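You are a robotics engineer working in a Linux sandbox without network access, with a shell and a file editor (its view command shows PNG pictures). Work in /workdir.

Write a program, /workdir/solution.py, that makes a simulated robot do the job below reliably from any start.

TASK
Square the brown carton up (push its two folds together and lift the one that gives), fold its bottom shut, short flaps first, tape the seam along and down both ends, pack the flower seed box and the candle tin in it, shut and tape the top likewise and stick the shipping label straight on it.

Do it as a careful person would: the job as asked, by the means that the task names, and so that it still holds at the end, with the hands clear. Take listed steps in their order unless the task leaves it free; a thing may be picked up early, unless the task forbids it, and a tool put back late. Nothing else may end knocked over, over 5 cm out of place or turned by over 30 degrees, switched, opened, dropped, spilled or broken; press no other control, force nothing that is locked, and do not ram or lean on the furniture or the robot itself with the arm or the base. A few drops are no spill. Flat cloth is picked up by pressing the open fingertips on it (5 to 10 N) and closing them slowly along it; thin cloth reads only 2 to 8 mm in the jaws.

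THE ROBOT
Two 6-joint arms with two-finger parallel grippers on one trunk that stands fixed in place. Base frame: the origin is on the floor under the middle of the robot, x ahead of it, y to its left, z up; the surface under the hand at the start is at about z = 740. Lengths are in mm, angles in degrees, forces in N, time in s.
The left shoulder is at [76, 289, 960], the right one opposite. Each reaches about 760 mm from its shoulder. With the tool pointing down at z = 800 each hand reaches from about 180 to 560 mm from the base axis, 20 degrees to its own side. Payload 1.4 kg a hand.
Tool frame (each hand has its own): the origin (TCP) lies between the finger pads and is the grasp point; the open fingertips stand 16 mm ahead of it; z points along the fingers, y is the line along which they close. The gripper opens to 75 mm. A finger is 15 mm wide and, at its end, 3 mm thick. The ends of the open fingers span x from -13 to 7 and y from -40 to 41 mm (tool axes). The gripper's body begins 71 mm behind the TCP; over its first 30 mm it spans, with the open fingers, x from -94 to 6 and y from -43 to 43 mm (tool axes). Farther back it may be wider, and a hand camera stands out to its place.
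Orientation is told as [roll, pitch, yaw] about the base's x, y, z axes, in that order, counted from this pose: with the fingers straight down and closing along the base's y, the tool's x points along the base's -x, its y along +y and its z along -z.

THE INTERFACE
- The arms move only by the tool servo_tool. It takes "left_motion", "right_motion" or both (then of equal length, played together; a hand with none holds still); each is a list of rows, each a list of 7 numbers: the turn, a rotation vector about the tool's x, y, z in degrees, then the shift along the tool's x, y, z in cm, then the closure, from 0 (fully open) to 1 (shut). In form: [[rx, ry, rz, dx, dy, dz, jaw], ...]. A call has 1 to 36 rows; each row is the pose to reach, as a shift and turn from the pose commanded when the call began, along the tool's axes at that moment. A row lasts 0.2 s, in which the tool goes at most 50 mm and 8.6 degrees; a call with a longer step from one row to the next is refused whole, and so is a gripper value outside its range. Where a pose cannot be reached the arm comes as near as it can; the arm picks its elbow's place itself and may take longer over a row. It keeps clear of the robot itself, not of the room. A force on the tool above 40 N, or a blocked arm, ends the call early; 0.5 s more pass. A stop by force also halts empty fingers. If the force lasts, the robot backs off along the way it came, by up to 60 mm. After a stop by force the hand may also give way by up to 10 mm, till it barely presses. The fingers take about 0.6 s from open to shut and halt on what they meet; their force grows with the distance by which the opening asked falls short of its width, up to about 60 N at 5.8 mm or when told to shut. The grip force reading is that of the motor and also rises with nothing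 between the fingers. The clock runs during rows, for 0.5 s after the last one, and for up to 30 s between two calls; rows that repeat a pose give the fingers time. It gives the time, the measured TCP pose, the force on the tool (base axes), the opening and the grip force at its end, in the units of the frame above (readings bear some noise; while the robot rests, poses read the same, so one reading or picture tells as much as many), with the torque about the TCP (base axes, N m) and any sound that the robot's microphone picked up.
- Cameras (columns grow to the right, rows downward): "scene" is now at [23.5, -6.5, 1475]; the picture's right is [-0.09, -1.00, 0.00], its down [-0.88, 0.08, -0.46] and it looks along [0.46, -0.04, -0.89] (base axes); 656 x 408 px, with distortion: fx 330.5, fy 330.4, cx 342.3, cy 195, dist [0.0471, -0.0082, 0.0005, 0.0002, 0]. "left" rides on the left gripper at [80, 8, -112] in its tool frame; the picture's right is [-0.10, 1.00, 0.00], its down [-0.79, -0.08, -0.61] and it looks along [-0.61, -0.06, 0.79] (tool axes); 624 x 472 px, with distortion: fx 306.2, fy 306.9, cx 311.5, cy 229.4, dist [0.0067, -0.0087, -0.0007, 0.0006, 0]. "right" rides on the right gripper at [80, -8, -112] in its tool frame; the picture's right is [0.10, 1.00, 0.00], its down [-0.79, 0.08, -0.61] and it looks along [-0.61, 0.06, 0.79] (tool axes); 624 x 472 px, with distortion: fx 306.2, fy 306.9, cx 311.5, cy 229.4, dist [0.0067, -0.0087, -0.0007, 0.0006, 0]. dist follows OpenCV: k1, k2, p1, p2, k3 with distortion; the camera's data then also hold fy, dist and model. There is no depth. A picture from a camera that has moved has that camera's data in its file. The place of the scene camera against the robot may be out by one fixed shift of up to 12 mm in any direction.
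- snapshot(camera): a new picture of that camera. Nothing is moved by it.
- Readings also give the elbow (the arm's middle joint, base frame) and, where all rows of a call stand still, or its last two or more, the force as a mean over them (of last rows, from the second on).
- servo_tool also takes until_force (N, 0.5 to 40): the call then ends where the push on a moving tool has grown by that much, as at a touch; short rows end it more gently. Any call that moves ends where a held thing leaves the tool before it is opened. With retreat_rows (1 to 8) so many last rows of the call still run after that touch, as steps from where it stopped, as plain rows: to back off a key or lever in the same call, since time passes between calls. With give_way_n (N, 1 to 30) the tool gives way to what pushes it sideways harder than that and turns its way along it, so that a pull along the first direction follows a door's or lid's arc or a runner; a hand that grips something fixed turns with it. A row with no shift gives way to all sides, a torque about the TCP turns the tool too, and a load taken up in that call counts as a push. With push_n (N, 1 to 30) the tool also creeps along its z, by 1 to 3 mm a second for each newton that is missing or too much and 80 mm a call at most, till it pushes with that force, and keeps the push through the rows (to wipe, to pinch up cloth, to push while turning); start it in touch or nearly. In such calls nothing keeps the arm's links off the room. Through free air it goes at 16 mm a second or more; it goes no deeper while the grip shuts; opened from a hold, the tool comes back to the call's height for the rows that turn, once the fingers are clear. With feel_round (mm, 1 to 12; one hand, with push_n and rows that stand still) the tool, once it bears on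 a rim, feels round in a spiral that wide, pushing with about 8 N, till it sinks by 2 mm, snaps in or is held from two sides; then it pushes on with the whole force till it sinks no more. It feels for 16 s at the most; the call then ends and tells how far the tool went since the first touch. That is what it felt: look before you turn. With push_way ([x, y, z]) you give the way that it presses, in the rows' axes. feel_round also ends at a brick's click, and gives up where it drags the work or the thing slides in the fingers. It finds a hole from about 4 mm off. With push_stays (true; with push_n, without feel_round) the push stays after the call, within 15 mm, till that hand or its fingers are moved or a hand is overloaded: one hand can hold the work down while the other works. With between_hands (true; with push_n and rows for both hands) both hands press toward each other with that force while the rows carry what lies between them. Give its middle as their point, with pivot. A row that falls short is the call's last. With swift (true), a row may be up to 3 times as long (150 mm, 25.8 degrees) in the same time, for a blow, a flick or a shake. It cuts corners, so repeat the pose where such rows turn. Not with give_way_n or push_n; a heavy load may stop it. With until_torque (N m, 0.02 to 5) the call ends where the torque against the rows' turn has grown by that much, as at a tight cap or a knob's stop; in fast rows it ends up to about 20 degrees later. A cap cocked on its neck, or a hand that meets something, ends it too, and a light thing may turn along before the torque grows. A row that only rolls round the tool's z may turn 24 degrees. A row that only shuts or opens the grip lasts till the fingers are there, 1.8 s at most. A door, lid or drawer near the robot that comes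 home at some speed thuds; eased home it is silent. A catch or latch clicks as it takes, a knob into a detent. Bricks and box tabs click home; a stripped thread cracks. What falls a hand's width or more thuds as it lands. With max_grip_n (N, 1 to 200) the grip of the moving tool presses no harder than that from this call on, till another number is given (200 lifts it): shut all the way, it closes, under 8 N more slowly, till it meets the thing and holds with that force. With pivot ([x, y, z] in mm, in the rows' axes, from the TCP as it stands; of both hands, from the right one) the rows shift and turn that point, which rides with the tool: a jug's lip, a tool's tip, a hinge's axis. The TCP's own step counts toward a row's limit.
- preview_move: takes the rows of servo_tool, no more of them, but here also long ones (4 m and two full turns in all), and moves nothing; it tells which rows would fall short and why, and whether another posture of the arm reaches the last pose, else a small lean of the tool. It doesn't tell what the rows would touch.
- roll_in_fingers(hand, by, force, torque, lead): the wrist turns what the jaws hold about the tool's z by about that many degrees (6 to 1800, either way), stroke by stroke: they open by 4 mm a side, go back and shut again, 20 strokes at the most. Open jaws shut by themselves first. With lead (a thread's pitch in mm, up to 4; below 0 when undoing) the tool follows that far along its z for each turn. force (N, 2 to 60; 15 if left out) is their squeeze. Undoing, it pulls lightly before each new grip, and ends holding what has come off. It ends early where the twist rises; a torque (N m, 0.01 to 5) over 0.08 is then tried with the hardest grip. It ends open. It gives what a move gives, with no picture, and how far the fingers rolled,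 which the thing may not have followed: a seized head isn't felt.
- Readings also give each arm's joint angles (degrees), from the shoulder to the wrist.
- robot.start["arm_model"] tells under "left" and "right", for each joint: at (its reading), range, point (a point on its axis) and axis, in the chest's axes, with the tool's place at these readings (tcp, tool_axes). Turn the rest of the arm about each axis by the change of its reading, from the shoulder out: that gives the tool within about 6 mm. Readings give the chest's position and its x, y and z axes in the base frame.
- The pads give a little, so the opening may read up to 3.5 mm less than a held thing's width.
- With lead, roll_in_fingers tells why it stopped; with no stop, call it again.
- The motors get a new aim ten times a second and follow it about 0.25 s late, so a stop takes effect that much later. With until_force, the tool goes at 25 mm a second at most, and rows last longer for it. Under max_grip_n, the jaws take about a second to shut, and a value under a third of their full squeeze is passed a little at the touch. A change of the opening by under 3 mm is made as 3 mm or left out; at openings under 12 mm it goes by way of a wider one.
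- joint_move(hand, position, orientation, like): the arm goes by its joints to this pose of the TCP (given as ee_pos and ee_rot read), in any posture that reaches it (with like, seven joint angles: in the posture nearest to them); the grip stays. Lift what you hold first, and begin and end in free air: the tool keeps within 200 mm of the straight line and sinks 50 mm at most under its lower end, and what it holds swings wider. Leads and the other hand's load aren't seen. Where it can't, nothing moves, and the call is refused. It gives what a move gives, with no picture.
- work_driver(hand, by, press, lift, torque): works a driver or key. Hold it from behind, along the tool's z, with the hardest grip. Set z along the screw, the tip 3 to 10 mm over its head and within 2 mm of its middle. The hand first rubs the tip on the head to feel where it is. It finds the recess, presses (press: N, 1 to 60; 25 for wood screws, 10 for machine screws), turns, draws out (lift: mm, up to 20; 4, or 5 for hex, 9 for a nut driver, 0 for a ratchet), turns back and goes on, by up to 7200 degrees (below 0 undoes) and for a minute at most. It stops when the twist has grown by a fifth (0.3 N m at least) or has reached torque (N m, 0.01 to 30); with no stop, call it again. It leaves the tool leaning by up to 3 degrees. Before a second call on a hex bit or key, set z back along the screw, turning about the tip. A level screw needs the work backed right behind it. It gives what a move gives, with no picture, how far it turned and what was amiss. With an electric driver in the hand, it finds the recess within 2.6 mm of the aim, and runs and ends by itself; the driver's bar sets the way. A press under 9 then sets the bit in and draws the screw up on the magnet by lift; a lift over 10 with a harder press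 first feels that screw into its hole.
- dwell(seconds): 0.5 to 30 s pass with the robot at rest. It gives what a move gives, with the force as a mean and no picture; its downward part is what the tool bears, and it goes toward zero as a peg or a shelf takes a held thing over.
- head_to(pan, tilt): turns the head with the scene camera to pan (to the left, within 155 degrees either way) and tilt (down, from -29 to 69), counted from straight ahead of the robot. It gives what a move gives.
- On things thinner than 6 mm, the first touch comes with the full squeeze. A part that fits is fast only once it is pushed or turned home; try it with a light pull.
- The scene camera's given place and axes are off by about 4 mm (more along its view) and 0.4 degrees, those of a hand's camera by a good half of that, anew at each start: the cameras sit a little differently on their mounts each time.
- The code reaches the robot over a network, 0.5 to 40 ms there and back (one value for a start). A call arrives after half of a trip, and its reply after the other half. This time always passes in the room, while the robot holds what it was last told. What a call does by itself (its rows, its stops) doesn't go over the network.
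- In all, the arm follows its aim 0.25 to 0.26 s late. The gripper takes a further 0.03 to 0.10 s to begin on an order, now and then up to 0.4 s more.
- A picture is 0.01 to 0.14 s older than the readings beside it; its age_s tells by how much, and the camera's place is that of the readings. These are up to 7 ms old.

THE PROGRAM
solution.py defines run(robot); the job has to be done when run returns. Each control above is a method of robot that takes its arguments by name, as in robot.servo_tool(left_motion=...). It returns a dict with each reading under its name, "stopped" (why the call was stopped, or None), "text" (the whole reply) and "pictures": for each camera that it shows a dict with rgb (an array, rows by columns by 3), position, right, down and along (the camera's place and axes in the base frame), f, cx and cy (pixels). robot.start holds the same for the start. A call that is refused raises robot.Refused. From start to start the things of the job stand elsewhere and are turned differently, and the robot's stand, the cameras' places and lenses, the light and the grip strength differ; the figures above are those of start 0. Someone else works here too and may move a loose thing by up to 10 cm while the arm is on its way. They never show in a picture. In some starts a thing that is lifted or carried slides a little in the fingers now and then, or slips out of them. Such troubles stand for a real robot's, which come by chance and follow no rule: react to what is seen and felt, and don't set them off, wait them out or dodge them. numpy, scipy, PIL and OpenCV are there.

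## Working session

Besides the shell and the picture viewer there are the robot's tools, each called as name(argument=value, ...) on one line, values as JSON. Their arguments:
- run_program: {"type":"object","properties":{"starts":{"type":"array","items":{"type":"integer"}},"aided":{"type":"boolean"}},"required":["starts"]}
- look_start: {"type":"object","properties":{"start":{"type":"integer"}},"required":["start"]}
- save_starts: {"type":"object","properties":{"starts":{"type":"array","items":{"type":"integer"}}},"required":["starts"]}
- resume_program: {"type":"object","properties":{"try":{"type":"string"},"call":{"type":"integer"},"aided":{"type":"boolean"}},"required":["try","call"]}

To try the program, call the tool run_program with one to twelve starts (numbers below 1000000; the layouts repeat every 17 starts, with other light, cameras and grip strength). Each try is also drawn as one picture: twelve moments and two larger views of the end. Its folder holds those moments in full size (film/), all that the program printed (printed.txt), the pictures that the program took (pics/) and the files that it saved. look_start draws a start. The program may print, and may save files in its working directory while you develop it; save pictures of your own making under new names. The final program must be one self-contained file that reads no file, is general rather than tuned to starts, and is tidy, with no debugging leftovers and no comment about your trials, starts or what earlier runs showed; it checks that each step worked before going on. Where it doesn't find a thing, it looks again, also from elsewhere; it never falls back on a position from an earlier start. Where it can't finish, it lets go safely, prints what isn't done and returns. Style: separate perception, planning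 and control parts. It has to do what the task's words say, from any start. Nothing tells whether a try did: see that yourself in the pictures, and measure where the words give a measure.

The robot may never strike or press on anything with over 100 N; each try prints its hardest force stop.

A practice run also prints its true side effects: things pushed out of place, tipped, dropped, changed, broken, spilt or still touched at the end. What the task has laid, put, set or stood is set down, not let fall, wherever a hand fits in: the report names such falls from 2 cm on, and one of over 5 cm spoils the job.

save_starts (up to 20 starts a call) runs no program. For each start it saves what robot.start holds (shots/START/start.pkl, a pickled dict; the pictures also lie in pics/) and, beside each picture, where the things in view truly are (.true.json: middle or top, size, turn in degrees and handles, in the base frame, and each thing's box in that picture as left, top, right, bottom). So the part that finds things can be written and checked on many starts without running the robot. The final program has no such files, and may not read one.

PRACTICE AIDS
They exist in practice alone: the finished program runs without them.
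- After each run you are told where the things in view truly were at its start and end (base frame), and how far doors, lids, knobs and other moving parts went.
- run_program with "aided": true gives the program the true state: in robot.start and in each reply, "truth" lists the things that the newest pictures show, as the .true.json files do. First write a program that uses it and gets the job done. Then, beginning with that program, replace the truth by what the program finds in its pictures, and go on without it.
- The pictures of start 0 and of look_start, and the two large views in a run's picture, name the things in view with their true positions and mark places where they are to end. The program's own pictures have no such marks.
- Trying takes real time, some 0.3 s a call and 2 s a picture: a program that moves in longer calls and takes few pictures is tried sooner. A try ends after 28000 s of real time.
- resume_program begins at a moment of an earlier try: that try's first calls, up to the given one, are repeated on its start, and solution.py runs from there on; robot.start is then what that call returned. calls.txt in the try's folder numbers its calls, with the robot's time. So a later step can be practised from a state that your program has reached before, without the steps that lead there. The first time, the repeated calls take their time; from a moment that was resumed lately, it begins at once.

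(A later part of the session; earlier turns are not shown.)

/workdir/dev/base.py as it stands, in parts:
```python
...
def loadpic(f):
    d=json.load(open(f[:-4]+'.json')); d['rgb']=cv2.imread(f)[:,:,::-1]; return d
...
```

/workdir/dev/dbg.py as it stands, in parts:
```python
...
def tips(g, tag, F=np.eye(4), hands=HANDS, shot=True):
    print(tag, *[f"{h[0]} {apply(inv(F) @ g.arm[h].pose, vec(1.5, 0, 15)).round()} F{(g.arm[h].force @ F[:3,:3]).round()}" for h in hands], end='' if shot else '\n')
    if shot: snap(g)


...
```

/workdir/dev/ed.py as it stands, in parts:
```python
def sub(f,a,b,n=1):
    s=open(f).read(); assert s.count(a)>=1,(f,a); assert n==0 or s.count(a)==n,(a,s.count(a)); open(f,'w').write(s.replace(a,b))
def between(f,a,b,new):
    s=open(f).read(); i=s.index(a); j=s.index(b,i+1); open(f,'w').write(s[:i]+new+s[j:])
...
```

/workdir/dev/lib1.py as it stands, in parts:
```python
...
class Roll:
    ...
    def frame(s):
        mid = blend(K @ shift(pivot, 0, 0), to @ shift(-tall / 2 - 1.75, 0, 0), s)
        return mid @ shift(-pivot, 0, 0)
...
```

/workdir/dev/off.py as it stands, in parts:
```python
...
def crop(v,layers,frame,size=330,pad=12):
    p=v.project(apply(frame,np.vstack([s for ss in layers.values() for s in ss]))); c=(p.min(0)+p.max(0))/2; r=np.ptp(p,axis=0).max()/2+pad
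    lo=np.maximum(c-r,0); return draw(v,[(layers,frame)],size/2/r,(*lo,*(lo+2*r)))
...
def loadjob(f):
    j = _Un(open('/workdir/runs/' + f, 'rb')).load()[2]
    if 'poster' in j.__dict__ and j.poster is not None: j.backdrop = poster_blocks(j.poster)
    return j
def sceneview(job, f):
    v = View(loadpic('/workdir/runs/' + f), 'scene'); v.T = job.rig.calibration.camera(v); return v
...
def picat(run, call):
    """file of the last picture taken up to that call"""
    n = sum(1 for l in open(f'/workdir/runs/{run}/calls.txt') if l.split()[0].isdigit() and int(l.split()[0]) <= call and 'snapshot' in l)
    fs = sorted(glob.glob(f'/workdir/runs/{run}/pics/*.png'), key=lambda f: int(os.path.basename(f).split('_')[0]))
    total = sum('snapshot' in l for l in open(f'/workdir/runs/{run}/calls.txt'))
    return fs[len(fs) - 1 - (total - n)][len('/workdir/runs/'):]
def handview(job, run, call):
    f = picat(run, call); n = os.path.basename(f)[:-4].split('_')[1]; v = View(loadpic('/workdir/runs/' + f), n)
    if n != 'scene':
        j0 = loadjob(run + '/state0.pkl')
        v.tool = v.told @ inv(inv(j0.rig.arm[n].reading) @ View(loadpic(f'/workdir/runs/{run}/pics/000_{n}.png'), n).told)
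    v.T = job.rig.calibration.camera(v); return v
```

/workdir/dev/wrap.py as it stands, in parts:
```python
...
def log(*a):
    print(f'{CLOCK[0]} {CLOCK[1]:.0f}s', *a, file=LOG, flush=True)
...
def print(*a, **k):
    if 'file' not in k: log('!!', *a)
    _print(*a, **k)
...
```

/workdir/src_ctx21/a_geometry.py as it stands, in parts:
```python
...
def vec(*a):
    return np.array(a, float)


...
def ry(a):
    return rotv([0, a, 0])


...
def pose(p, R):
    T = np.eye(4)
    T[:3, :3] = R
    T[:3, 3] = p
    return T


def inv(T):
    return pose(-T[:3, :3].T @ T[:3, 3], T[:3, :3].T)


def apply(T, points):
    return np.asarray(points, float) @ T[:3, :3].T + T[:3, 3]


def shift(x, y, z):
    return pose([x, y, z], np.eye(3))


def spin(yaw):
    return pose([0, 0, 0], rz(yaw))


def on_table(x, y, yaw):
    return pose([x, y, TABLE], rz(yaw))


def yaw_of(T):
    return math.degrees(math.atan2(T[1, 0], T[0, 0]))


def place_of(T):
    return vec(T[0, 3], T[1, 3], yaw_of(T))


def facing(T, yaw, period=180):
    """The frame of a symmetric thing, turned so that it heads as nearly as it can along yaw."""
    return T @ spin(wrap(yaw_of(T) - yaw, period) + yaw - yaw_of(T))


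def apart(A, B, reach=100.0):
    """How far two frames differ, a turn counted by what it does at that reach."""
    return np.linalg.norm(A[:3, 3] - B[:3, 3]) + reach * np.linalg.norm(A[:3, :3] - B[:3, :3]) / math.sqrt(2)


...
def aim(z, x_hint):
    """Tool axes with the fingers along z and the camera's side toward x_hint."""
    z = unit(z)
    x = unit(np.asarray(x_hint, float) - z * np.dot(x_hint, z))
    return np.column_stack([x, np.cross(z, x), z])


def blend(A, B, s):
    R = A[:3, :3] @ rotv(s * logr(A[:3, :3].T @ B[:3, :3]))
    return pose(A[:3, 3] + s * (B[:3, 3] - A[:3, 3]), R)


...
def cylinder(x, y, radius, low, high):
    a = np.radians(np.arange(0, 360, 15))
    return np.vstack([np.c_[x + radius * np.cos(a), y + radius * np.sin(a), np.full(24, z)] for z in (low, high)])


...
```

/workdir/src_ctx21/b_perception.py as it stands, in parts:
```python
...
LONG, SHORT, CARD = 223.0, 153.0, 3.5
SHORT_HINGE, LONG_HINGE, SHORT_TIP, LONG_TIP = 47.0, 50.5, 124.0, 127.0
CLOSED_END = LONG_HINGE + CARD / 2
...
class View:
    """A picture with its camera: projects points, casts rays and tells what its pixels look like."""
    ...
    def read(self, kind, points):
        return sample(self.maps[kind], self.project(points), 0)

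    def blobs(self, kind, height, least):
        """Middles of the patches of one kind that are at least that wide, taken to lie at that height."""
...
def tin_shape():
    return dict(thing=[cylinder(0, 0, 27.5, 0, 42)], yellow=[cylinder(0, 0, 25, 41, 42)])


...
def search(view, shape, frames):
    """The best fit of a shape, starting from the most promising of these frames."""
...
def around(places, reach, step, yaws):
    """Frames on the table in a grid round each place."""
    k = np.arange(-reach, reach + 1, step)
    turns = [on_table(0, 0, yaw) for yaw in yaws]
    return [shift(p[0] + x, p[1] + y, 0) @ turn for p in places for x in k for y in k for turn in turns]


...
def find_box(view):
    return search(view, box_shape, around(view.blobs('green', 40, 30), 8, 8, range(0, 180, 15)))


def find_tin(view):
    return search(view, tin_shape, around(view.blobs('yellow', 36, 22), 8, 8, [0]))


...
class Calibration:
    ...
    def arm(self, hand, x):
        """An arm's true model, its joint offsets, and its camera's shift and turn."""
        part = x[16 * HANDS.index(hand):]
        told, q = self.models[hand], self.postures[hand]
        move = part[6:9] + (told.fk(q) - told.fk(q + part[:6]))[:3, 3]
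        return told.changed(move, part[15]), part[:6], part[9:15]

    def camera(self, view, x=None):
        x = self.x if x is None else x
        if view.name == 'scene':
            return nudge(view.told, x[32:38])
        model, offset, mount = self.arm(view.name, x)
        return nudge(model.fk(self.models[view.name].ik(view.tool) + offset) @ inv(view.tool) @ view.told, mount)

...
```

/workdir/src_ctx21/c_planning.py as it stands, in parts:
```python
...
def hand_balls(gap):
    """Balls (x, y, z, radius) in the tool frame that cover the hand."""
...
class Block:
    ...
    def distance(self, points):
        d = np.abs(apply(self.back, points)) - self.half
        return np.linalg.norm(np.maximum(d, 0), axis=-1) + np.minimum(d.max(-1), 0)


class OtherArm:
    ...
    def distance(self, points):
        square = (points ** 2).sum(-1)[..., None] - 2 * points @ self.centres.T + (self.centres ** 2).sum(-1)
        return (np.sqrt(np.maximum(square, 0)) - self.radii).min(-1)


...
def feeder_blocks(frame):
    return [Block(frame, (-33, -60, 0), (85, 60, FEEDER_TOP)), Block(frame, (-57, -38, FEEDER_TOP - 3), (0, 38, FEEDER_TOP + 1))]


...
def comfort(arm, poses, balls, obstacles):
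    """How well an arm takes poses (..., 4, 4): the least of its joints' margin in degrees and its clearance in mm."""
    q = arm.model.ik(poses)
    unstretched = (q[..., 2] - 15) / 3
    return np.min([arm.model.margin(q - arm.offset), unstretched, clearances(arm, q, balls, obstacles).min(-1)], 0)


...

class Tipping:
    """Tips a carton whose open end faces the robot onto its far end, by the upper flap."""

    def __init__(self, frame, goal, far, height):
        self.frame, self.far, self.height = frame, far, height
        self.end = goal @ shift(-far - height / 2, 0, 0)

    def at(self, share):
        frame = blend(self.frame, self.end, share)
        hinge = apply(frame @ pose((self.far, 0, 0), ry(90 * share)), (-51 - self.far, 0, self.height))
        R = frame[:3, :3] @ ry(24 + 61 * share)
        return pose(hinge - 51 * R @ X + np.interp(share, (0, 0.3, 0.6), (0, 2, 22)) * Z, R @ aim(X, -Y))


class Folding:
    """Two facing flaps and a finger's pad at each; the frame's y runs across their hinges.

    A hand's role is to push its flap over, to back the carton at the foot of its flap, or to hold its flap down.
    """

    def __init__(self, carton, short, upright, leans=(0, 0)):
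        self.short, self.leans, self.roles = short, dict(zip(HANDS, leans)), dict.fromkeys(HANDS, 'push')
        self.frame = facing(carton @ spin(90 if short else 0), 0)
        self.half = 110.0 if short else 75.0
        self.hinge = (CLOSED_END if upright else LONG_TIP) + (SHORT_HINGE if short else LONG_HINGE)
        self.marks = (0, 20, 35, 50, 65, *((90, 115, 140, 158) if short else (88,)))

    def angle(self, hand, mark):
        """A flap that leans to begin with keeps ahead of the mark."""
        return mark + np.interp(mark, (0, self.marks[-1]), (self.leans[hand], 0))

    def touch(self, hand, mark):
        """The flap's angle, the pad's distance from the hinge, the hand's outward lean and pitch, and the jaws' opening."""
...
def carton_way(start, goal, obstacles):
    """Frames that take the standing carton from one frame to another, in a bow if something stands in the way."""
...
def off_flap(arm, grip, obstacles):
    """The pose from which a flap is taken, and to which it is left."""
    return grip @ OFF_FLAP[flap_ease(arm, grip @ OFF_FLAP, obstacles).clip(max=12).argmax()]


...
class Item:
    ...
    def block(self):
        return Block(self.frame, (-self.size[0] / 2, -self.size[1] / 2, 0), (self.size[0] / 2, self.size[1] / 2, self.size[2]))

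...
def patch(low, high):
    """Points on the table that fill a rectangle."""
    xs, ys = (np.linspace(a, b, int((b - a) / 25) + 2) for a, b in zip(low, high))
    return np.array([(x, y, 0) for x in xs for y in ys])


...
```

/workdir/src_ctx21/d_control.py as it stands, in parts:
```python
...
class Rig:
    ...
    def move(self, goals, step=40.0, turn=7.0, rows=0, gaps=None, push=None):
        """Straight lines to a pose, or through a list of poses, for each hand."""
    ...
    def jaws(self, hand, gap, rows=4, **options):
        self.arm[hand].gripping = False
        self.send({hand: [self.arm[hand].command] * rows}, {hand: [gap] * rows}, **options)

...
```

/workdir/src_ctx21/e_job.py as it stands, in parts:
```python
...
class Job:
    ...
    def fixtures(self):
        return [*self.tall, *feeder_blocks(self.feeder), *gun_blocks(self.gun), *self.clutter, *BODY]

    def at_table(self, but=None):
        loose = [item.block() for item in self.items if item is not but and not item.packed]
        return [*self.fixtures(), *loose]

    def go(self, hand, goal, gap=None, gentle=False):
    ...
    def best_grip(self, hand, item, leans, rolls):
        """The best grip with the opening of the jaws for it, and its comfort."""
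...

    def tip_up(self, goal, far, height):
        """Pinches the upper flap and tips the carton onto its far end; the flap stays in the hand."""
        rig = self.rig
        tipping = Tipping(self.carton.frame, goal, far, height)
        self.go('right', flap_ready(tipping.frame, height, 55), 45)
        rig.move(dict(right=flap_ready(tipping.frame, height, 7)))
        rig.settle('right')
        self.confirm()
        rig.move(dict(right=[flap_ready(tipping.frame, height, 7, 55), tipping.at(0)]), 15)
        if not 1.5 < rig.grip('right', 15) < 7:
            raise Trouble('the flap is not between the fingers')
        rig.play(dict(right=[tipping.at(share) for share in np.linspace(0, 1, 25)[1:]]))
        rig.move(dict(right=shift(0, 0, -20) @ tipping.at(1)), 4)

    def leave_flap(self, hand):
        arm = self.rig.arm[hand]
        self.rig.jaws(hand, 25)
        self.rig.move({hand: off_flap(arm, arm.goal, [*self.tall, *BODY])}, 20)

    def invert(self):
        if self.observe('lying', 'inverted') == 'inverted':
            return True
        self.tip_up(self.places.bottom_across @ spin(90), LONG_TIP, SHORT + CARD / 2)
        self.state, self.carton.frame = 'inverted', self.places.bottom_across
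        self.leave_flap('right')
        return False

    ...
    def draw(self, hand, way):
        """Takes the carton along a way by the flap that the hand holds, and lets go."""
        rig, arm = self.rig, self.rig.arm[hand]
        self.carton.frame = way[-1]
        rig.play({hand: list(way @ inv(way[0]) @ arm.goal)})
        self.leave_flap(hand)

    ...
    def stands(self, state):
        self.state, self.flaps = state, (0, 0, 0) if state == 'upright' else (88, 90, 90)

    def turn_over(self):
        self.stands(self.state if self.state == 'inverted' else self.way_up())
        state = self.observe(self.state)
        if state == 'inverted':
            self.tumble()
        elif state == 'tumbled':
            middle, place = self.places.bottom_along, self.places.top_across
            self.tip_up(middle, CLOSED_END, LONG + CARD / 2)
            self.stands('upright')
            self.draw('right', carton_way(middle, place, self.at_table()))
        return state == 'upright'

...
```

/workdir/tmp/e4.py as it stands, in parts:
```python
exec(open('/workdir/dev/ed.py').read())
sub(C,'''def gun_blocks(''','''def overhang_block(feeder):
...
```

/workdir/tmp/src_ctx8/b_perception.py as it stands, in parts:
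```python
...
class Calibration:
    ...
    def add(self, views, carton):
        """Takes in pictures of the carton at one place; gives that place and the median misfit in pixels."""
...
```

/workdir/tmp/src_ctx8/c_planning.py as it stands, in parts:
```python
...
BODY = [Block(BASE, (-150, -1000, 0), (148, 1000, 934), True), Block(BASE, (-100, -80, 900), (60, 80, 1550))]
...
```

```bash
cd /workdir && cp -r src src_ctx22a && cat > tmp/e1.py <<'EOF'
exec(open('/workdir/dev/ed.py').read())
between(C,'class Tipping:','class Folding:','''class Tipping:
    """Tips a carton whose open end faces the robot onto its far end, by the upper flap."""

    def __init__(self, frame, goal, far, height):
        self.frame, self.goal, self.far, self.height = frame, goal, far, height
        self.end = goal @ shift(-far - height / 2, 0, 0)

    def foot(self, share):
        """The carton's axes at the edge over which it tips."""
        return blend(self.frame, self.end, share) @ pose((self.far, 0, 0), ry(90 * share))

    def at(self, share):
        hinge = apply(self.foot(share), (-51 - self.far, 0, self.height))
        R = blend(self.frame, self.end, share)[:3, :3] @ ry(24 + 61 * share)
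        return pose(hinge - 51 * R @ X + np.interp(share, (0, 0.3, 0.6), (0, 2, 22)) * Z, R @ aim(X, -Y))

    def room(self, obstacles):
        """How far the far end keeps from obstacles as it swings down."""
        half = (LONG + SHORT + CARD - self.height) / 2
        face = patch((0, -half), (self.height, half))[:, ::-1]
        points = np.vstack([apply(self.foot(share), face) for share in np.linspace(0.3, 1, 15)])
        return min(obstacle.distance(points).min() for obstacle in obstacles)


def plan_tipping(frame, place, far, height, obstacles):
    """Tips the carton onto a place, or beside it if its far end would else come down on something."""
    steps = sorted(product((0, -10, -20), range(-80, 41, 10)), key=np.linalg.norm)
    tippings = [Tipping(frame, shift(x, y, 0) @ place, far, height) for x, y in steps]
    return max(tippings, key=lambda tipping: round(min(tipping.room(obstacles), 32)))


''')
sub(E,'''    def tip_up(self, goal, far, height):
        """Pinches the upper flap and tips the carton onto its far end; the flap stays in the hand."""
        rig = self.rig
        tipping = Tipping(self.carton.frame, goal, far, height)
''','''    def tip_up(self, place, far, height):
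        """Pinches the upper flap and tips the carton onto its far end; the flap stays in the hand. Gives the place it chose."""
        rig = self.rig
        tipping = plan_tipping(self.carton.frame, place, far, height, [*feeder_blocks(self.feeder), *self.loose_blocks()])
''')
sub(E,'''        rig.move(dict(right=shift(0, 0, -20) @ tipping.at(1)), 4)
''','''        rig.move(dict(right=shift(0, 0, -20) @ tipping.at(1)), 4)
        return tipping.goal
''')
sub(E,'''        self.tip_up(self.places.bottom_across @ spin(90), LONG_TIP, SHORT + CARD / 2)
        self.state, self.carton.frame = 'inverted', self.places.bottom_across
        self.leave_flap('right')
''','''        place = self.places.bottom_across
        tipped = self.tip_up(place @ spin(90), LONG_TIP, SHORT + CARD / 2)
        self.state = 'inverted'
        self.draw('right', carton_way(tipped @ spin(-90), place, self.at_table()))
''')
sub(E,'''            middle, place = self.places.bottom_along, self.places.top_across
            self.tip_up(middle, CLOSED_END, LONG + CARD / 2)
            self.stands('upright')
            self.draw('right', carton_way(middle, place, self.at_table()))
''','''            tipped = self.tip_up(self.places.bottom_along, CLOSED_END, LONG + CARD / 2)
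            self.stands('upright')
            self.draw('right', carton_way(tipped, self.places.top_across, self.at_table()))
''')
sub(E,'''    def at_table(self, but=None):
        loose = [item.block() for item in self.items if item is not but and not item.packed]
        return [*self.fixtures(), *loose]
''','''    def loose_blocks(self, but=None):
        return [item.block() for item in self.items if item is not but and not item.packed]

    def at_table(self, but=None):
        return [*self.fixtures(), *self.loose_blocks(but)]
''')
EOF
python3 tmp/e1.py; grep -n "leave_flap" src/e_job.py; grep -n "def line" -A8 src/a_geometry.py; cat > tmp/t2.py <<'EOF'
exec(open('/workdir/dev/off.py').read())
seen=set()
for d in sorted(glob.glob('/workdir/runs/1[0-5]*_start*/state9.pkl'))[::-1]:
    run=d.split('/')[-2]; L=int(run.split('start')[1])%17
    if L in seen or run[:3] in ('147','148','149'): continue
    try: job=loadjob(run+'/state8.pkl')
    except Exception as e: continue
    seen.add(L)
    obs=[*feeder_blocks(job.feeder),*job.loose_blocks()]
    t0=time.time(); p=job.places.bottom_across@spin(90)
    t=plan_tipping(job.carton.frame,p, LONG_TIP, SHORT+CARD/2,obs); dt=time.time()-t0
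    e=comfort(job.rig.right,np.array([t.at(s) for s in np.linspace(0,1,9)]),hand_balls(5),BODY).min()
    p2=job.places.bottom_along
    t2=plan_tipping(p2@shift(10,0,0),p2,CLOSED_END,LONG+CARD/2,obs)
    print(L,run,(t.goal-p)[:2,3],round(t.room(obs)),round(e,1),'|',(t2.goal-p2)[:2,3],round(t2.room(obs)),round(Tipping(p2@shift(10,0,0),p2,CLOSED_END,LONG+CARD/2).room(obs)),round(dt,2))
EOF
python3 tmp/t2.py; grep -h -A8 "step 11" runs/13*_start*/log.txt | grep "find carton" | head -8
```

```text
625:    def leave_flap(self, hand):
677:        self.leave_flap(hand)
157:def line(A, B, step=40.0, turn=7.0, rows=0):
158-    """Poses from A (left out) to B, one for each row."""
159-    n = max(1, rows, math.ceil(np.linalg.norm(B[:3, 3] - A[:3, 3]) / step),
160-            math.ceil(np.linalg.norm(logr(A[:3, :3].T @ B[:3, :3])) / turn))
161-    return [blend(A, B, (i + 1) / n) for i in range(n)]
162-
163-
164-def corners(low, high):
165-    return np.array(list(product(*zip(low, high))), float)
16 151_start220 [  0. -30.] 35 2.7 | [  0. -30.] 38 15 0.05
13 151_start217 [-20. -20.] 33 5.4 | [-10. -20.] 33 15 0.05
10 151_start214 [0. 0.] 58 -8.3 | [0. 0.] 102 102 0.05
14 136_start201 [0. 0.] 58 -6.8 | [0. 0.] 48 48 0.05
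0 136_start187 [0. 0.] 58 -2.1 | [0. 0.] 106 106 0.05
15 136_start185 [0. 0.] 151 -7.8 | [0. 0.] 174 174 0.05
5 136_start175 [0. 0.] 46 -3.1 | [-20.   0.] 37 23 0.05
12 134_start182 [0. 0.] 48 -8.3 | [0. 0.] 58 58 0.05
11 134_start181 [0. 0.] 89 -9.6 | [0. 0.] 111 111 0.05
9 134_start179 [0. 0.] 42 -3.7 | [0. 0.] 51 51 0.05
8 134_start178 [0. 0.] 76 -5.5 | [0. 0.] 113 113 0.05
7 134_start177 [0. 0.] 46 1.5 | [0. 0.] 57 57 0.05
6 134_start176 [0. 0.] 75 -8.3 | [0. 0.] 115 115 0.05
4 129_start174 [0. 0.] 56 -6.6 | [0. 0.] 59 59 0.05
3 129_start173 [-10. -40.] 34 4.0 | [  0. -40.] 36 4 0.05
2 129_start172 [0. 0.] 48 5.3 | [0. 0.] 63 63 0.05
1 129_start171 [0. 0.] 70 -8.8 | [0. 0.] 79 79 0.05
662 688s find carton [ 428.5 -130.7   -0.9] [90. 88. 85. 87.] q0.96
702 723s find carton [ 465.1 -130.4   -1.2] [] q0.87
572 614s find carton [ 431.9 -133.7    0.6] [88. 89. 85. 89.] q0.91
614 650s find carton [ 467.9 -129.8    1.5] [] q0.80
806 822s find carton [ 433.5 -131.7    2. ] [89. 88. 88. 87.] q0.96
848 859s find carton [ 470.4 -128.9    1.1] [] q0.83
596 636s find carton [ 429.8 -131.3    2.1] [89. 88. 84. 82.] q0.93
638 673s find carton [ 469.  -128.4    1.9] [] q0.86
```

```bash
cd /workdir && cat > tmp/e1.py <<'EOF'
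exec(open('/workdir/dev/ed.py').read())
between(E,'    def leave_flap(self, hand):','    def invert(self):','')
sub(E,'''        self.leave_flap(hand)
''','''        rig.jaws(hand, 25)
        rig.move({hand: off_flap(arm, arm.goal, [*self.tall, *BODY])}, 20)
''')
EOF
python3 tmp/e1.py; sed -n 622,634p src/e_job.py; sed -n 8,19p src/c_planning.py; sed -n 126,145p src/c_planning.py; grep -n "def reach_in" -A4 src/c_planning.py; sed -n 492,522p src/b_perception.py;  cat > tmp/t3.py <<'EOF'
exec(open('/workdir/dev/off.py').read())
job=loadjob('151_start217/state9.pkl')
print('top_across',place_of(job.places.top_across),'busy',job.places.busy_to, [place_of(i.frame) for i in job.items])
fs=sorted(glob.glob('runs/150_start217/pics/*scene.png'),key=lambda f:int(os.path.basename(f).split('_')[0]))
job.state='upright'; job.carton.frame=job.places.top_across
last=None
for f in fs[::3]:
    v=sceneview(job,f[5:]); s=find_box(v); t=find_tin(v)
    if s.quality>0.5 and t.quality>0.5 and (last is None or apart(facing(s.frame,yaw_of(last)),last)>6):
        last=s.frame; job.items[0].frame=s.frame; job.items[1].frame=t.frame
        print(f[-14:],place_of(s.frame),place_of(t.frame),[round(job.best_grip('left',i,[i.lean],[0])[1],1) for i in job.items])
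EOF
python3 tmp/t3.py
```

```text
        rig.move(dict(right=shift(0, 0, -20) @ tipping.at(1)), 4)
        return tipping.goal

    def invert(self):
        if self.observe('lying', 'inverted') == 'inverted':
            return True
        place = self.places.bottom_across
        tipped = self.tip_up(place @ spin(90), LONG_TIP, SHORT + CARD / 2)
        self.state = 'inverted'
        self.draw('right', carton_way(tipped @ spin(-90), place, self.at_table()))
        return False

    # Shutting an end.
def hand_balls(gap):
    """Balls (x, y, z, radius) in the tool frame that cover the hand."""
    balls = []
    for (z, back, thick), side in product(FINGER, (-1, 1)):
        balls += [(x, side * (gap + thick) / 2, z - 1, 1) for x in np.linspace(back, 6, 2 - back // 35)[1:-1]]
        balls += [(x, side * (gap / 2 + t), z - 1, 1) for x in (back, 6) for t in (0, thick)]
    balls += [(x, y, z, 2) for x in (-92, -44, 4) for y in (-41, 0, 41) for z in (-74, -92)]
    balls += [(-44, 0, z, 33) for z in (-110, -140)]
    balls += [(x, 0, -115, 10) for x in (5, 25, 45, 65)] + [(88, y, -116, 17) for y in (-6, 6)]
    return np.array(balls, float)


def clearances(arm, q, balls, obstacles):
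    """Distance of an arm from the robot itself and from each obstacle (last axis), for joint angles (..., 6)."""
    centres, radii = arm_balls(arm.model, q, balls)
    return np.stack([self_room(arm.told, q - arm.offset) - 12, *[(o.distance(centres) - radii).min(-1) for o in obstacles]], -1)


def comfort(arm, poses, balls, obstacles):
    """How well an arm takes poses (..., 4, 4): the least of its joints' margin in degrees and its clearance in mm."""
    q = arm.model.ik(poses)
    unstretched = (q[..., 2] - 15) / 3
    return np.min([arm.model.margin(q - arm.offset), unstretched, clearances(arm, q, balls, obstacles).min(-1)], 0)


def best_of(arm, options, costs, gap, obstacles, enough=10.0):
    """Index and comfort of the best among lists of poses; a cost weighs like a degree or mm of comfort."""
    ease = comfort(arm, np.array(options), hand_balls(gap), obstacles).min(-1)
    best = int(np.argmax(np.minimum(ease, enough) + 2 * np.minimum(ease, 2) - np.asarray(costs, float)))
    return best, ease[best]


541:def reach_in(frame, u, v, z, lean, roll):
542-    """A hand from above that closes along the frame's y; it leans toward -x, and then toward -y."""
543-    return frame @ pose((u, v, z), rx(roll) @ ry(-lean) @ aim(-Z, -X))
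544-
545-
class TableMap:
    """How far each place on the table is from its edge and from anything that stands on it or overhangs it."""
    CELL, LOW = 5.0, vec(100, -900)

    def __init__(self, view, ignored, overhang):
        xs, ys = np.arange(self.LOW[0], 950, self.CELL), np.arange(self.LOW[1], 700, self.CELL)
        grid = np.stack(np.broadcast_arrays(xs[:, None], ys[None], TABLE), -1)
        bare = cv2.blur(view.read('table', grid), (3, 3)) > 0
        cover = np.zeros(view.warm.shape, np.uint8)
        for solid in ignored:
            cv2.fillConvexPoly(cover, cv2.convexHull(view.project(solid).round().astype(np.int32)), 1)
        cover = cv2.dilate(cover, np.ones((9, 9), np.uint8)).astype(np.float32)
        top = cv2.convexHull(cv2.findNonZero(ndimage.binary_opening(bare, iterations=3).astype(np.uint8)))
        within = cv2.fillConvexPoly(np.zeros(bare.shape, np.uint8), top, 1) > 0
        free = (bare | (sample(cover, view.project(grid), 0) > 0.5)) & within & (overhang.distance(grid + FEEDER_TOP * Z) > 3)
        self.free = ndimage.distance_transform_edt(free) * self.CELL
        self.inside = ndimage.distance_transform_edt(within) * self.CELL

    def look_up(self, field, points):
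        index = (np.asarray(points, float)[..., :2] - self.LOW) / self.CELL
        return ndimage.map_coordinates(field, np.moveaxis(index, -1, 0), order=1)

    def room(self, points):
        return self.look_up(self.free, points)

    def from_edge(self, points):
        return self.look_up(self.inside, points)


# The flat carton is the target by which the arms and the cameras are calibrated.

top_across [365. -80. -90.] busy 105.0 [array([415.6, 151. , 179.8]), array([276.2, 191.7,   4.4])]
/000_scene.png [333.7  -7.8  76.4] [297.7 100.2   2. ] [np.float64(-54.3), np.float64(9.6)]
/111_scene.png [396.4 140.    0.7] [296.7  98.7   8.8] [np.float64(12.7), np.float64(4.6)]
/788_scene.png [ 336.4   97.5 -179.5] [278.8 200.   13.3] [np.float64(4.9), np.float64(15.3)]
/846_scene.png [377.5 139.5  41.2] [279.1 200.2   4.2] [np.float64(0.4), np.float64(10.4)]
/903_scene.png [382.3 141.5  40.1] [278.6 200.   13.8] [np.float64(0.4), np.float64(15.3)]
```

```bash
cd /workdir && ls -d runs/1[0-5]?_start*/ runs/09?_start*/ | wc -l; grep -H "trouble" runs/1[0-5]?_start*/printed.txt runs/09?_start*/printed.txt | sed -E 's/\[[0-9]+:[0-9]+\] //g; s/row [0-9]+/row/' | sort -u | sed -E 's/^runs\/([0-9]+_)start([0-9]+)\/printed.txt:/\2 /' | sort -u | cut -d' ' -f2- | cut -c1-90 | sort | uniq -c | sort -rn | head -32; grep -H "left hand): the held" runs/*/log.txt | cut -c1-150 | tail -22
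```

```text
169
     18 trouble: stopped in row (right hand): the held thing left the tool
     14 trouble: the flower seed box has been moved
     10 trouble: stopped in row (left hand): the held thing left the tool
      7 trouble: the right hand is held up by something
      6 trouble: the candle tin has been moved
      5 trouble: the tape gun has been moved
      4 trouble: the tape gun is out of reach
      4 trouble: the fingers have missed the label
      3 trouble: the tape gun turns in the fingers
      3 trouble: the tape gun is not to be seen
      3 trouble: the tape does not come off the roll
      3 trouble: the roller has slipped off the carton
      3 trouble: the left hand has come down on something
      2 trouble: the tape gun does not sit well in the hand
      2 trouble: the tape does not stick
      2 trouble: the right arm has no free way
      2 trouble: the left hand is held up by something
      2 trouble: the flap is not between the fingers
      2 trouble: the carton has been moved
      2 trouble: stopped in row (right hand): the force on the tool passed its limit at 40 N (the 
      1 trouble: the tape gun lies upside down
      1 trouble: the tape does not hold
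      1 trouble: the shipping label is not to be seen
      1 trouble: the pictures of the carton do not agree
      1 trouble: the left hand does not get clear
      1 trouble: the left arm has no free way
      1 trouble: the flower seed box is not to be seen
      1 trouble: the flower seed box is not between the fingers
      1 trouble: the candle tin is not to be seen
      1 trouble: the candle tin is not between the fingers
      1 trouble: the candle tin does not go in
      1 trouble: stopped in row (right hand): the force on the tool passed its limit at 42 N (the 
runs/087_start51/log.txt:138 150s STOP stopped in row 6 (left hand): the held thing left the tool; the commanded pose is now the measured one
runs/087_start51/log.txt:139 150s !! trouble: stopped in row 6 (left hand): the held thing left the tool
runs/098_start78/log.txt:74 106s STOP stopped in row 6 (left hand): the held thing left the tool; the commanded pose is now the measured one
runs/098_start78/log.txt:75 106s !! trouble: stopped in row 6 (left hand): the held thing left the tool
runs/103_start84/log.txt:73 107s STOP stopped in row 4 (left hand): the held thing left the tool; the commanded pose is now the measured one
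runs/103_start84/log.txt:74 108s !! trouble: stopped in row 4 (left hand): the held thing left the tool
runs/103_start88/log.txt:724 760s STOP stopped in row 6 (left hand): the held thing left the tool; the commanded pose is now the measured one
runs/103_start88/log.txt:725 761s !! trouble: stopped in row 6 (left hand): the held thing left the tool
runs/105_start106/log.txt:646 711s STOP stopped in row 7 (left hand): the held thing left the tool; the commanded pose is now the measured one ('left'
runs/105_start106/log.txt:647 712s !! trouble: stopped in row 7 (left hand): the held thing left the tool
runs/114_start118/log.txt:114 145s STOP stopped in row 6 (left hand): the held thing left the tool; the commanded pose is now the measured one ('left'
runs/114_start118/log.txt:115 146s !! trouble: stopped in row 6 (left hand): the held thing left the tool
runs/117_start129/log.txt:72 107s STOP stopped in row 6 (left hand): the held thing left the tool; the commanded pose is now the measured one ('left',
runs/117_start129/log.txt:73 107s !! trouble: stopped in row 6 (left hand): the held thing left the tool
runs/120_start167/log.txt:78 105s STOP stopped in row 7 (left hand): the held thing left the tool; the commanded pose is now the measured one ('left',
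runs/120_start167/log.txt:79 105s !! trouble: stopped in row 7 (left hand): the held thing left the tool
runs/120_start167/log.txt:155 169s STOP stopped in row 7 (left hand): the held thing left the tool; the commanded pose is now the measured one ('left'
runs/120_start167/log.txt:156 169s !! trouble: stopped in row 7 (left hand): the held thing left the tool
runs/129_start171/log.txt:74 113s STOP stopped in row 7 (left hand): the held thing left the tool; the commanded pose is now the measured one ('left',
runs/129_start171/log.txt:75 113s !! trouble: stopped in row 7 (left hand): the held thing left the tool
runs/146_start207/log.txt:122 151s STOP stopped in row 5 (left hand): the held thing left the tool; the commanded pose is now the measured one ('left'
runs/146_start207/log.txt:123 152s !! trouble: stopped in row 5 (left hand): the held thing left the tool
```

```bash
cd /workdir && cat > tmp/t4.py <<'EOF'
exec(open('/workdir/dev/off.py').read())
LAID = pose((-21, 0, 27.5), ry(90))
def upturned_tin_shape():
    return dict(zip(('thing', 'grey'), tin_shape().values()))
def lying_tin_shape():
    return dict(thing=[apply(LAID, cylinder(0, 0, 27.5, 0, 42))], yellow=[apply(LAID, cylinder(0, 0, 25, 8, 34))])
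def fits(v, places):
    return [search(v,s,around(places,16,8,y)) for s,y in ((tin_shape,[0]),(upturned_tin_shape,[0]),(lying_tin_shape,range(0,180,15)))]
job=loadjob('151_start214/state4.pkl'); ims=[]
for f in ('104','141','175'):
    v=sceneview(job,f'150_start214/pics/{f}_scene.png'); pl=v.blobs('yellow',30,10); r=fits(v,pl)
    print(f,len(pl),*[(place_of(s.frame).round(),round(s.quality,2),round(s.pixels)) for s in r])
    ims+= [cv2.resize(crop(v,sh(),s.frame,200,6),(200,200)) for s,sh in zip(r,(tin_shape,upturned_tin_shape,lying_tin_shape))]
for c in (97,103,131,137):
    v=handview(job,'151_start214',1) if 0 else None
    f=picat('150_start214',c); v=View(loadpic('/workdir/runs/'+f),'left'); j0=loadjob('151_start214/state0.pkl')
    v.tool = v.told @ inv(inv(j0.rig.left.reading) @ View(loadpic('/workdir/runs/150_start214/pics/000_left.png'), 'left').told); v.T=job.rig.calibration.camera(v)
    r=fits(v,[vec(425,140,760)]); print(f,*[(place_of(s.frame).round(),round(s.quality,2),round(s.pixels)) for s in r])
    ims+= [cv2.resize(crop(v,sh(),s.frame,200,12),(200,200)) for s,sh in zip(r,(tin_shape,upturned_tin_shape,lying_tin_shape))]
cv2.imwrite('tmp/a.png',np.hstack([np.vstack(ims[i:i+3]) for i in range(0,len(ims),3)])[...,::-1])
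for d in sorted(glob.glob('/workdir/runs/13[46]_start*/state6.pkl')):
    run=d.split('/')[-2]; job=loadjob(run+'/state6.pkl')
    c=int(re.search(r'\[6:(\d+)\]',open(f'runs/{run}/printed.txt').read())[1]); f=picat(run,c)
    if 'scene' not in f: continue
    v=sceneview(job,f); pl=v.blobs('yellow',30,10); r=fits(v,[job.items[1].frame[:3,3]])
    print(run,len(pl),place_of(r[0].frame).round(),*[(round(s.quality,2),round(s.pixels)) for s in r])
EOF
python3 tmp/t4.py | sed 's/np.float64//g; s/array//g'
```

```text
104 1 (([415., 144.,  10.]), (0.83), 509) (([415., 144.,   4.]), (0.68), 174) (([414., 144.,  25.]), (0.77), 451)
141 2 (([438., 141.,  -8.]), (0.61), 354) (([439., 143., -11.]), (0.55), 209) (([436., 142., 171.]), (0.65), 381)
175 1 (([397., 155.,   2.]), (0.74), 149) (([397., 155.,   1.]), (0.94), 614) (([393., 153.,  25.]), (0.74), 147)
150_start214/pics/112_left.png (([414., 143.,   7.]), (0.77), 8231) (([411., 145.,   9.]), (0.63), 2400) (([410., 145., 156.]), (0.6), 6419)
150_start214/pics/119_left.png (([414., 142.,   7.]), (0.66), 10953) (([463., 136.,   3.]), (0.43), 8766) (([409., 147.,  69.]), (0.54), 9112)
150_start214/pics/149_left.png (([441., 139.,  -2.]), (0.56), 7023) (([441., 138., -13.]), (0.52), 6044) (([434., 143., -13.]), (0.6), 9249)
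150_start214/pics/156_left.png (([440., 139.,  10.]), (0.53), 9334) (([441., 138., -12.]), (0.53), 9139) (([ 433.,  144., -180.]), (0.57), 12411)
134_start175 1 [538. 173.   4.] ((0.84), 768) ((0.64), 300) ((0.81), 694)
134_start176 1 [310. 136.   3.] ((0.85), 1028) ((0.64), 296) ((0.75), 911)
134_start177 1 [362. 163.   3.] ((0.8), 585) ((0.65), 194) ((0.74), 524)
134_start178 1 [395. 255.  12.] ((0.82), 777) ((0.67), 272) ((0.78), 689)
134_start179 2 [437. 142.  12.] ((0.79), 551) ((0.64), 198) ((0.75), 482)
134_start180 1 [462. 239.   2.] ((0.85), 731) ((0.68), 273) ((0.81), 657)
134_start181 1 [324. 340.   1.] ((0.74), 1160) ((0.4), 1615) ((0.61), 1017)
134_start182 1 [296. 229.   4.] ((0.85), 953) ((0.65), 299) ((0.75), 840)
134_start183 1 [277. 200.   7.] ((0.82), 1118) ((0.62), 342) ((0.74), 991)
134_start184 1 [544. 178.   8.] ((0.83), 518) ((0.68), 205) ((0.78), 444)
136_start175 1 [540. 173.   7.] ((0.84), 767) ((0.68), 295) ((0.82), 695)
136_start184 1 [544. 170.   8.] ((0.84), 515) ((0.69), 203) ((0.78), 442)
136_start185 1 [375. 213.  10.] ((0.72), 715) ((0.56), 244) ((0.61), 639)
136_start186 1 [278. 142.  12.] ((0.81), 1150) ((0.6), 338) ((0.74), 1038)
136_start187 1 [404. 309.   7.] ((0.85), 595) ((0.71), 224) ((0.81), 529)
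136_start201 2 [541. 169.   9.] ((0.87), 537) ((0.71), 212) ((0.78), 448)
```

View /workdir/tmp/a.png

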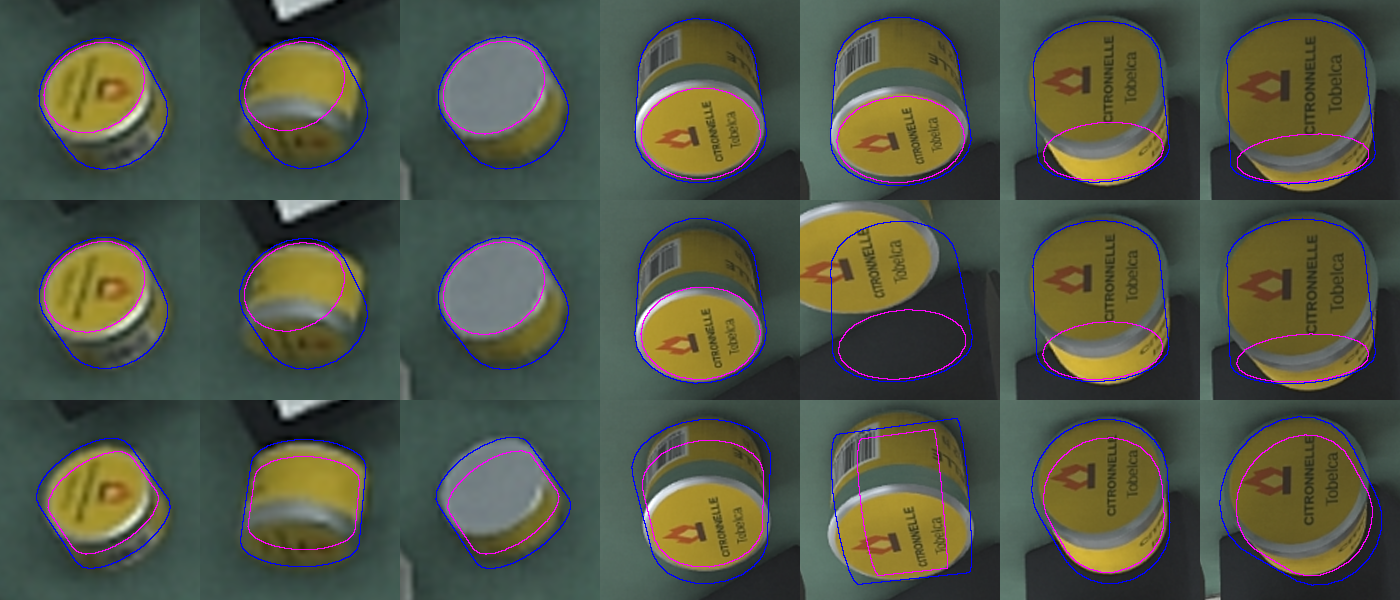

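```bash
cd /workdir && grep -l "flower seed box is not to be seen" runs/*/printed.txt; cat > tmp/t5.py <<'EOF'
exec(open('/workdir/dev/off.py').read())
ims=[]
for run,c in (('087_start51',138),('098_start78',74),('103_start84',73),('103_start88',724),('105_start106',646),('114_start118',114),('117_start129',72),('120_start167',78),('120_start167',155),('129_start171',74),('146_start207',122)):
    L=[l for l in open(f'runs/{run}/log.txt') if l.split()[0].isdigit() and int(l.split()[0])>c and (' find flower' in l or ' find candle' in l)]
    if not L: print(run,'none'); continue
    l=L[0]; print(run,l.strip()[:120]); f=picat(run,int(l.split()[0]))
    v=View(loadpic('runs/'+f),'scene'); xy=[float(x) for x in re.search(r'\[(.*?)\]',l)[1].split()]
    ims.append(cv2.resize(crop(v,(box_shape if 'flower' in l else tin_shape)(),on_table(*xy),220,14),(220,220)))
ims+= [0*ims[0]]*(12-len(ims))
cv2.imwrite('tmp/a.png',np.vstack([np.hstack(ims[i:i+6]) for i in (0,6)])[...,::-1])
EOF
python3 tmp/t5.py
```

```text
runs/069_start19/printed.txt
runs/093_start62/printed.txt
087_start51 148 158s find candle tin [371.2  53.8   5.1] [] q0.83 true [ 373.   53. -127.]
098_start78 84 114s find flower seed box [261.4  35.7 128.2] [] q0.82 true [263.  36. 128.]
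103_start84 83 118s find flower seed box [247.5 -52.9  65.3] [] q0.78
103_start88 734 771s find flower seed box [358.6 182.   61.9] [] q0.85
105_start106 656 721s find flower seed box [285.8 229.7  81.6] [] q0.77
114_start118 124 153s find candle tin [323.7  33.5   0.9] [] q0.87
117_start129 82 115s find flower seed box [254.2  47.7 130.2] [] q0.81
120_start167 88 114s find flower seed box [499.2  67.5 129.3] [] q0.86
120_start167 165 178s find candle tin [439.  -81.7   8.4] [] q0.80
129_start171 84 125s find flower seed box [489.9 -70.6  22.9] [] q0.87
146_start207 132 163s find candle tin [463.3  25.1   3.8] [] q0.79 true [464.  25. -20.]
```

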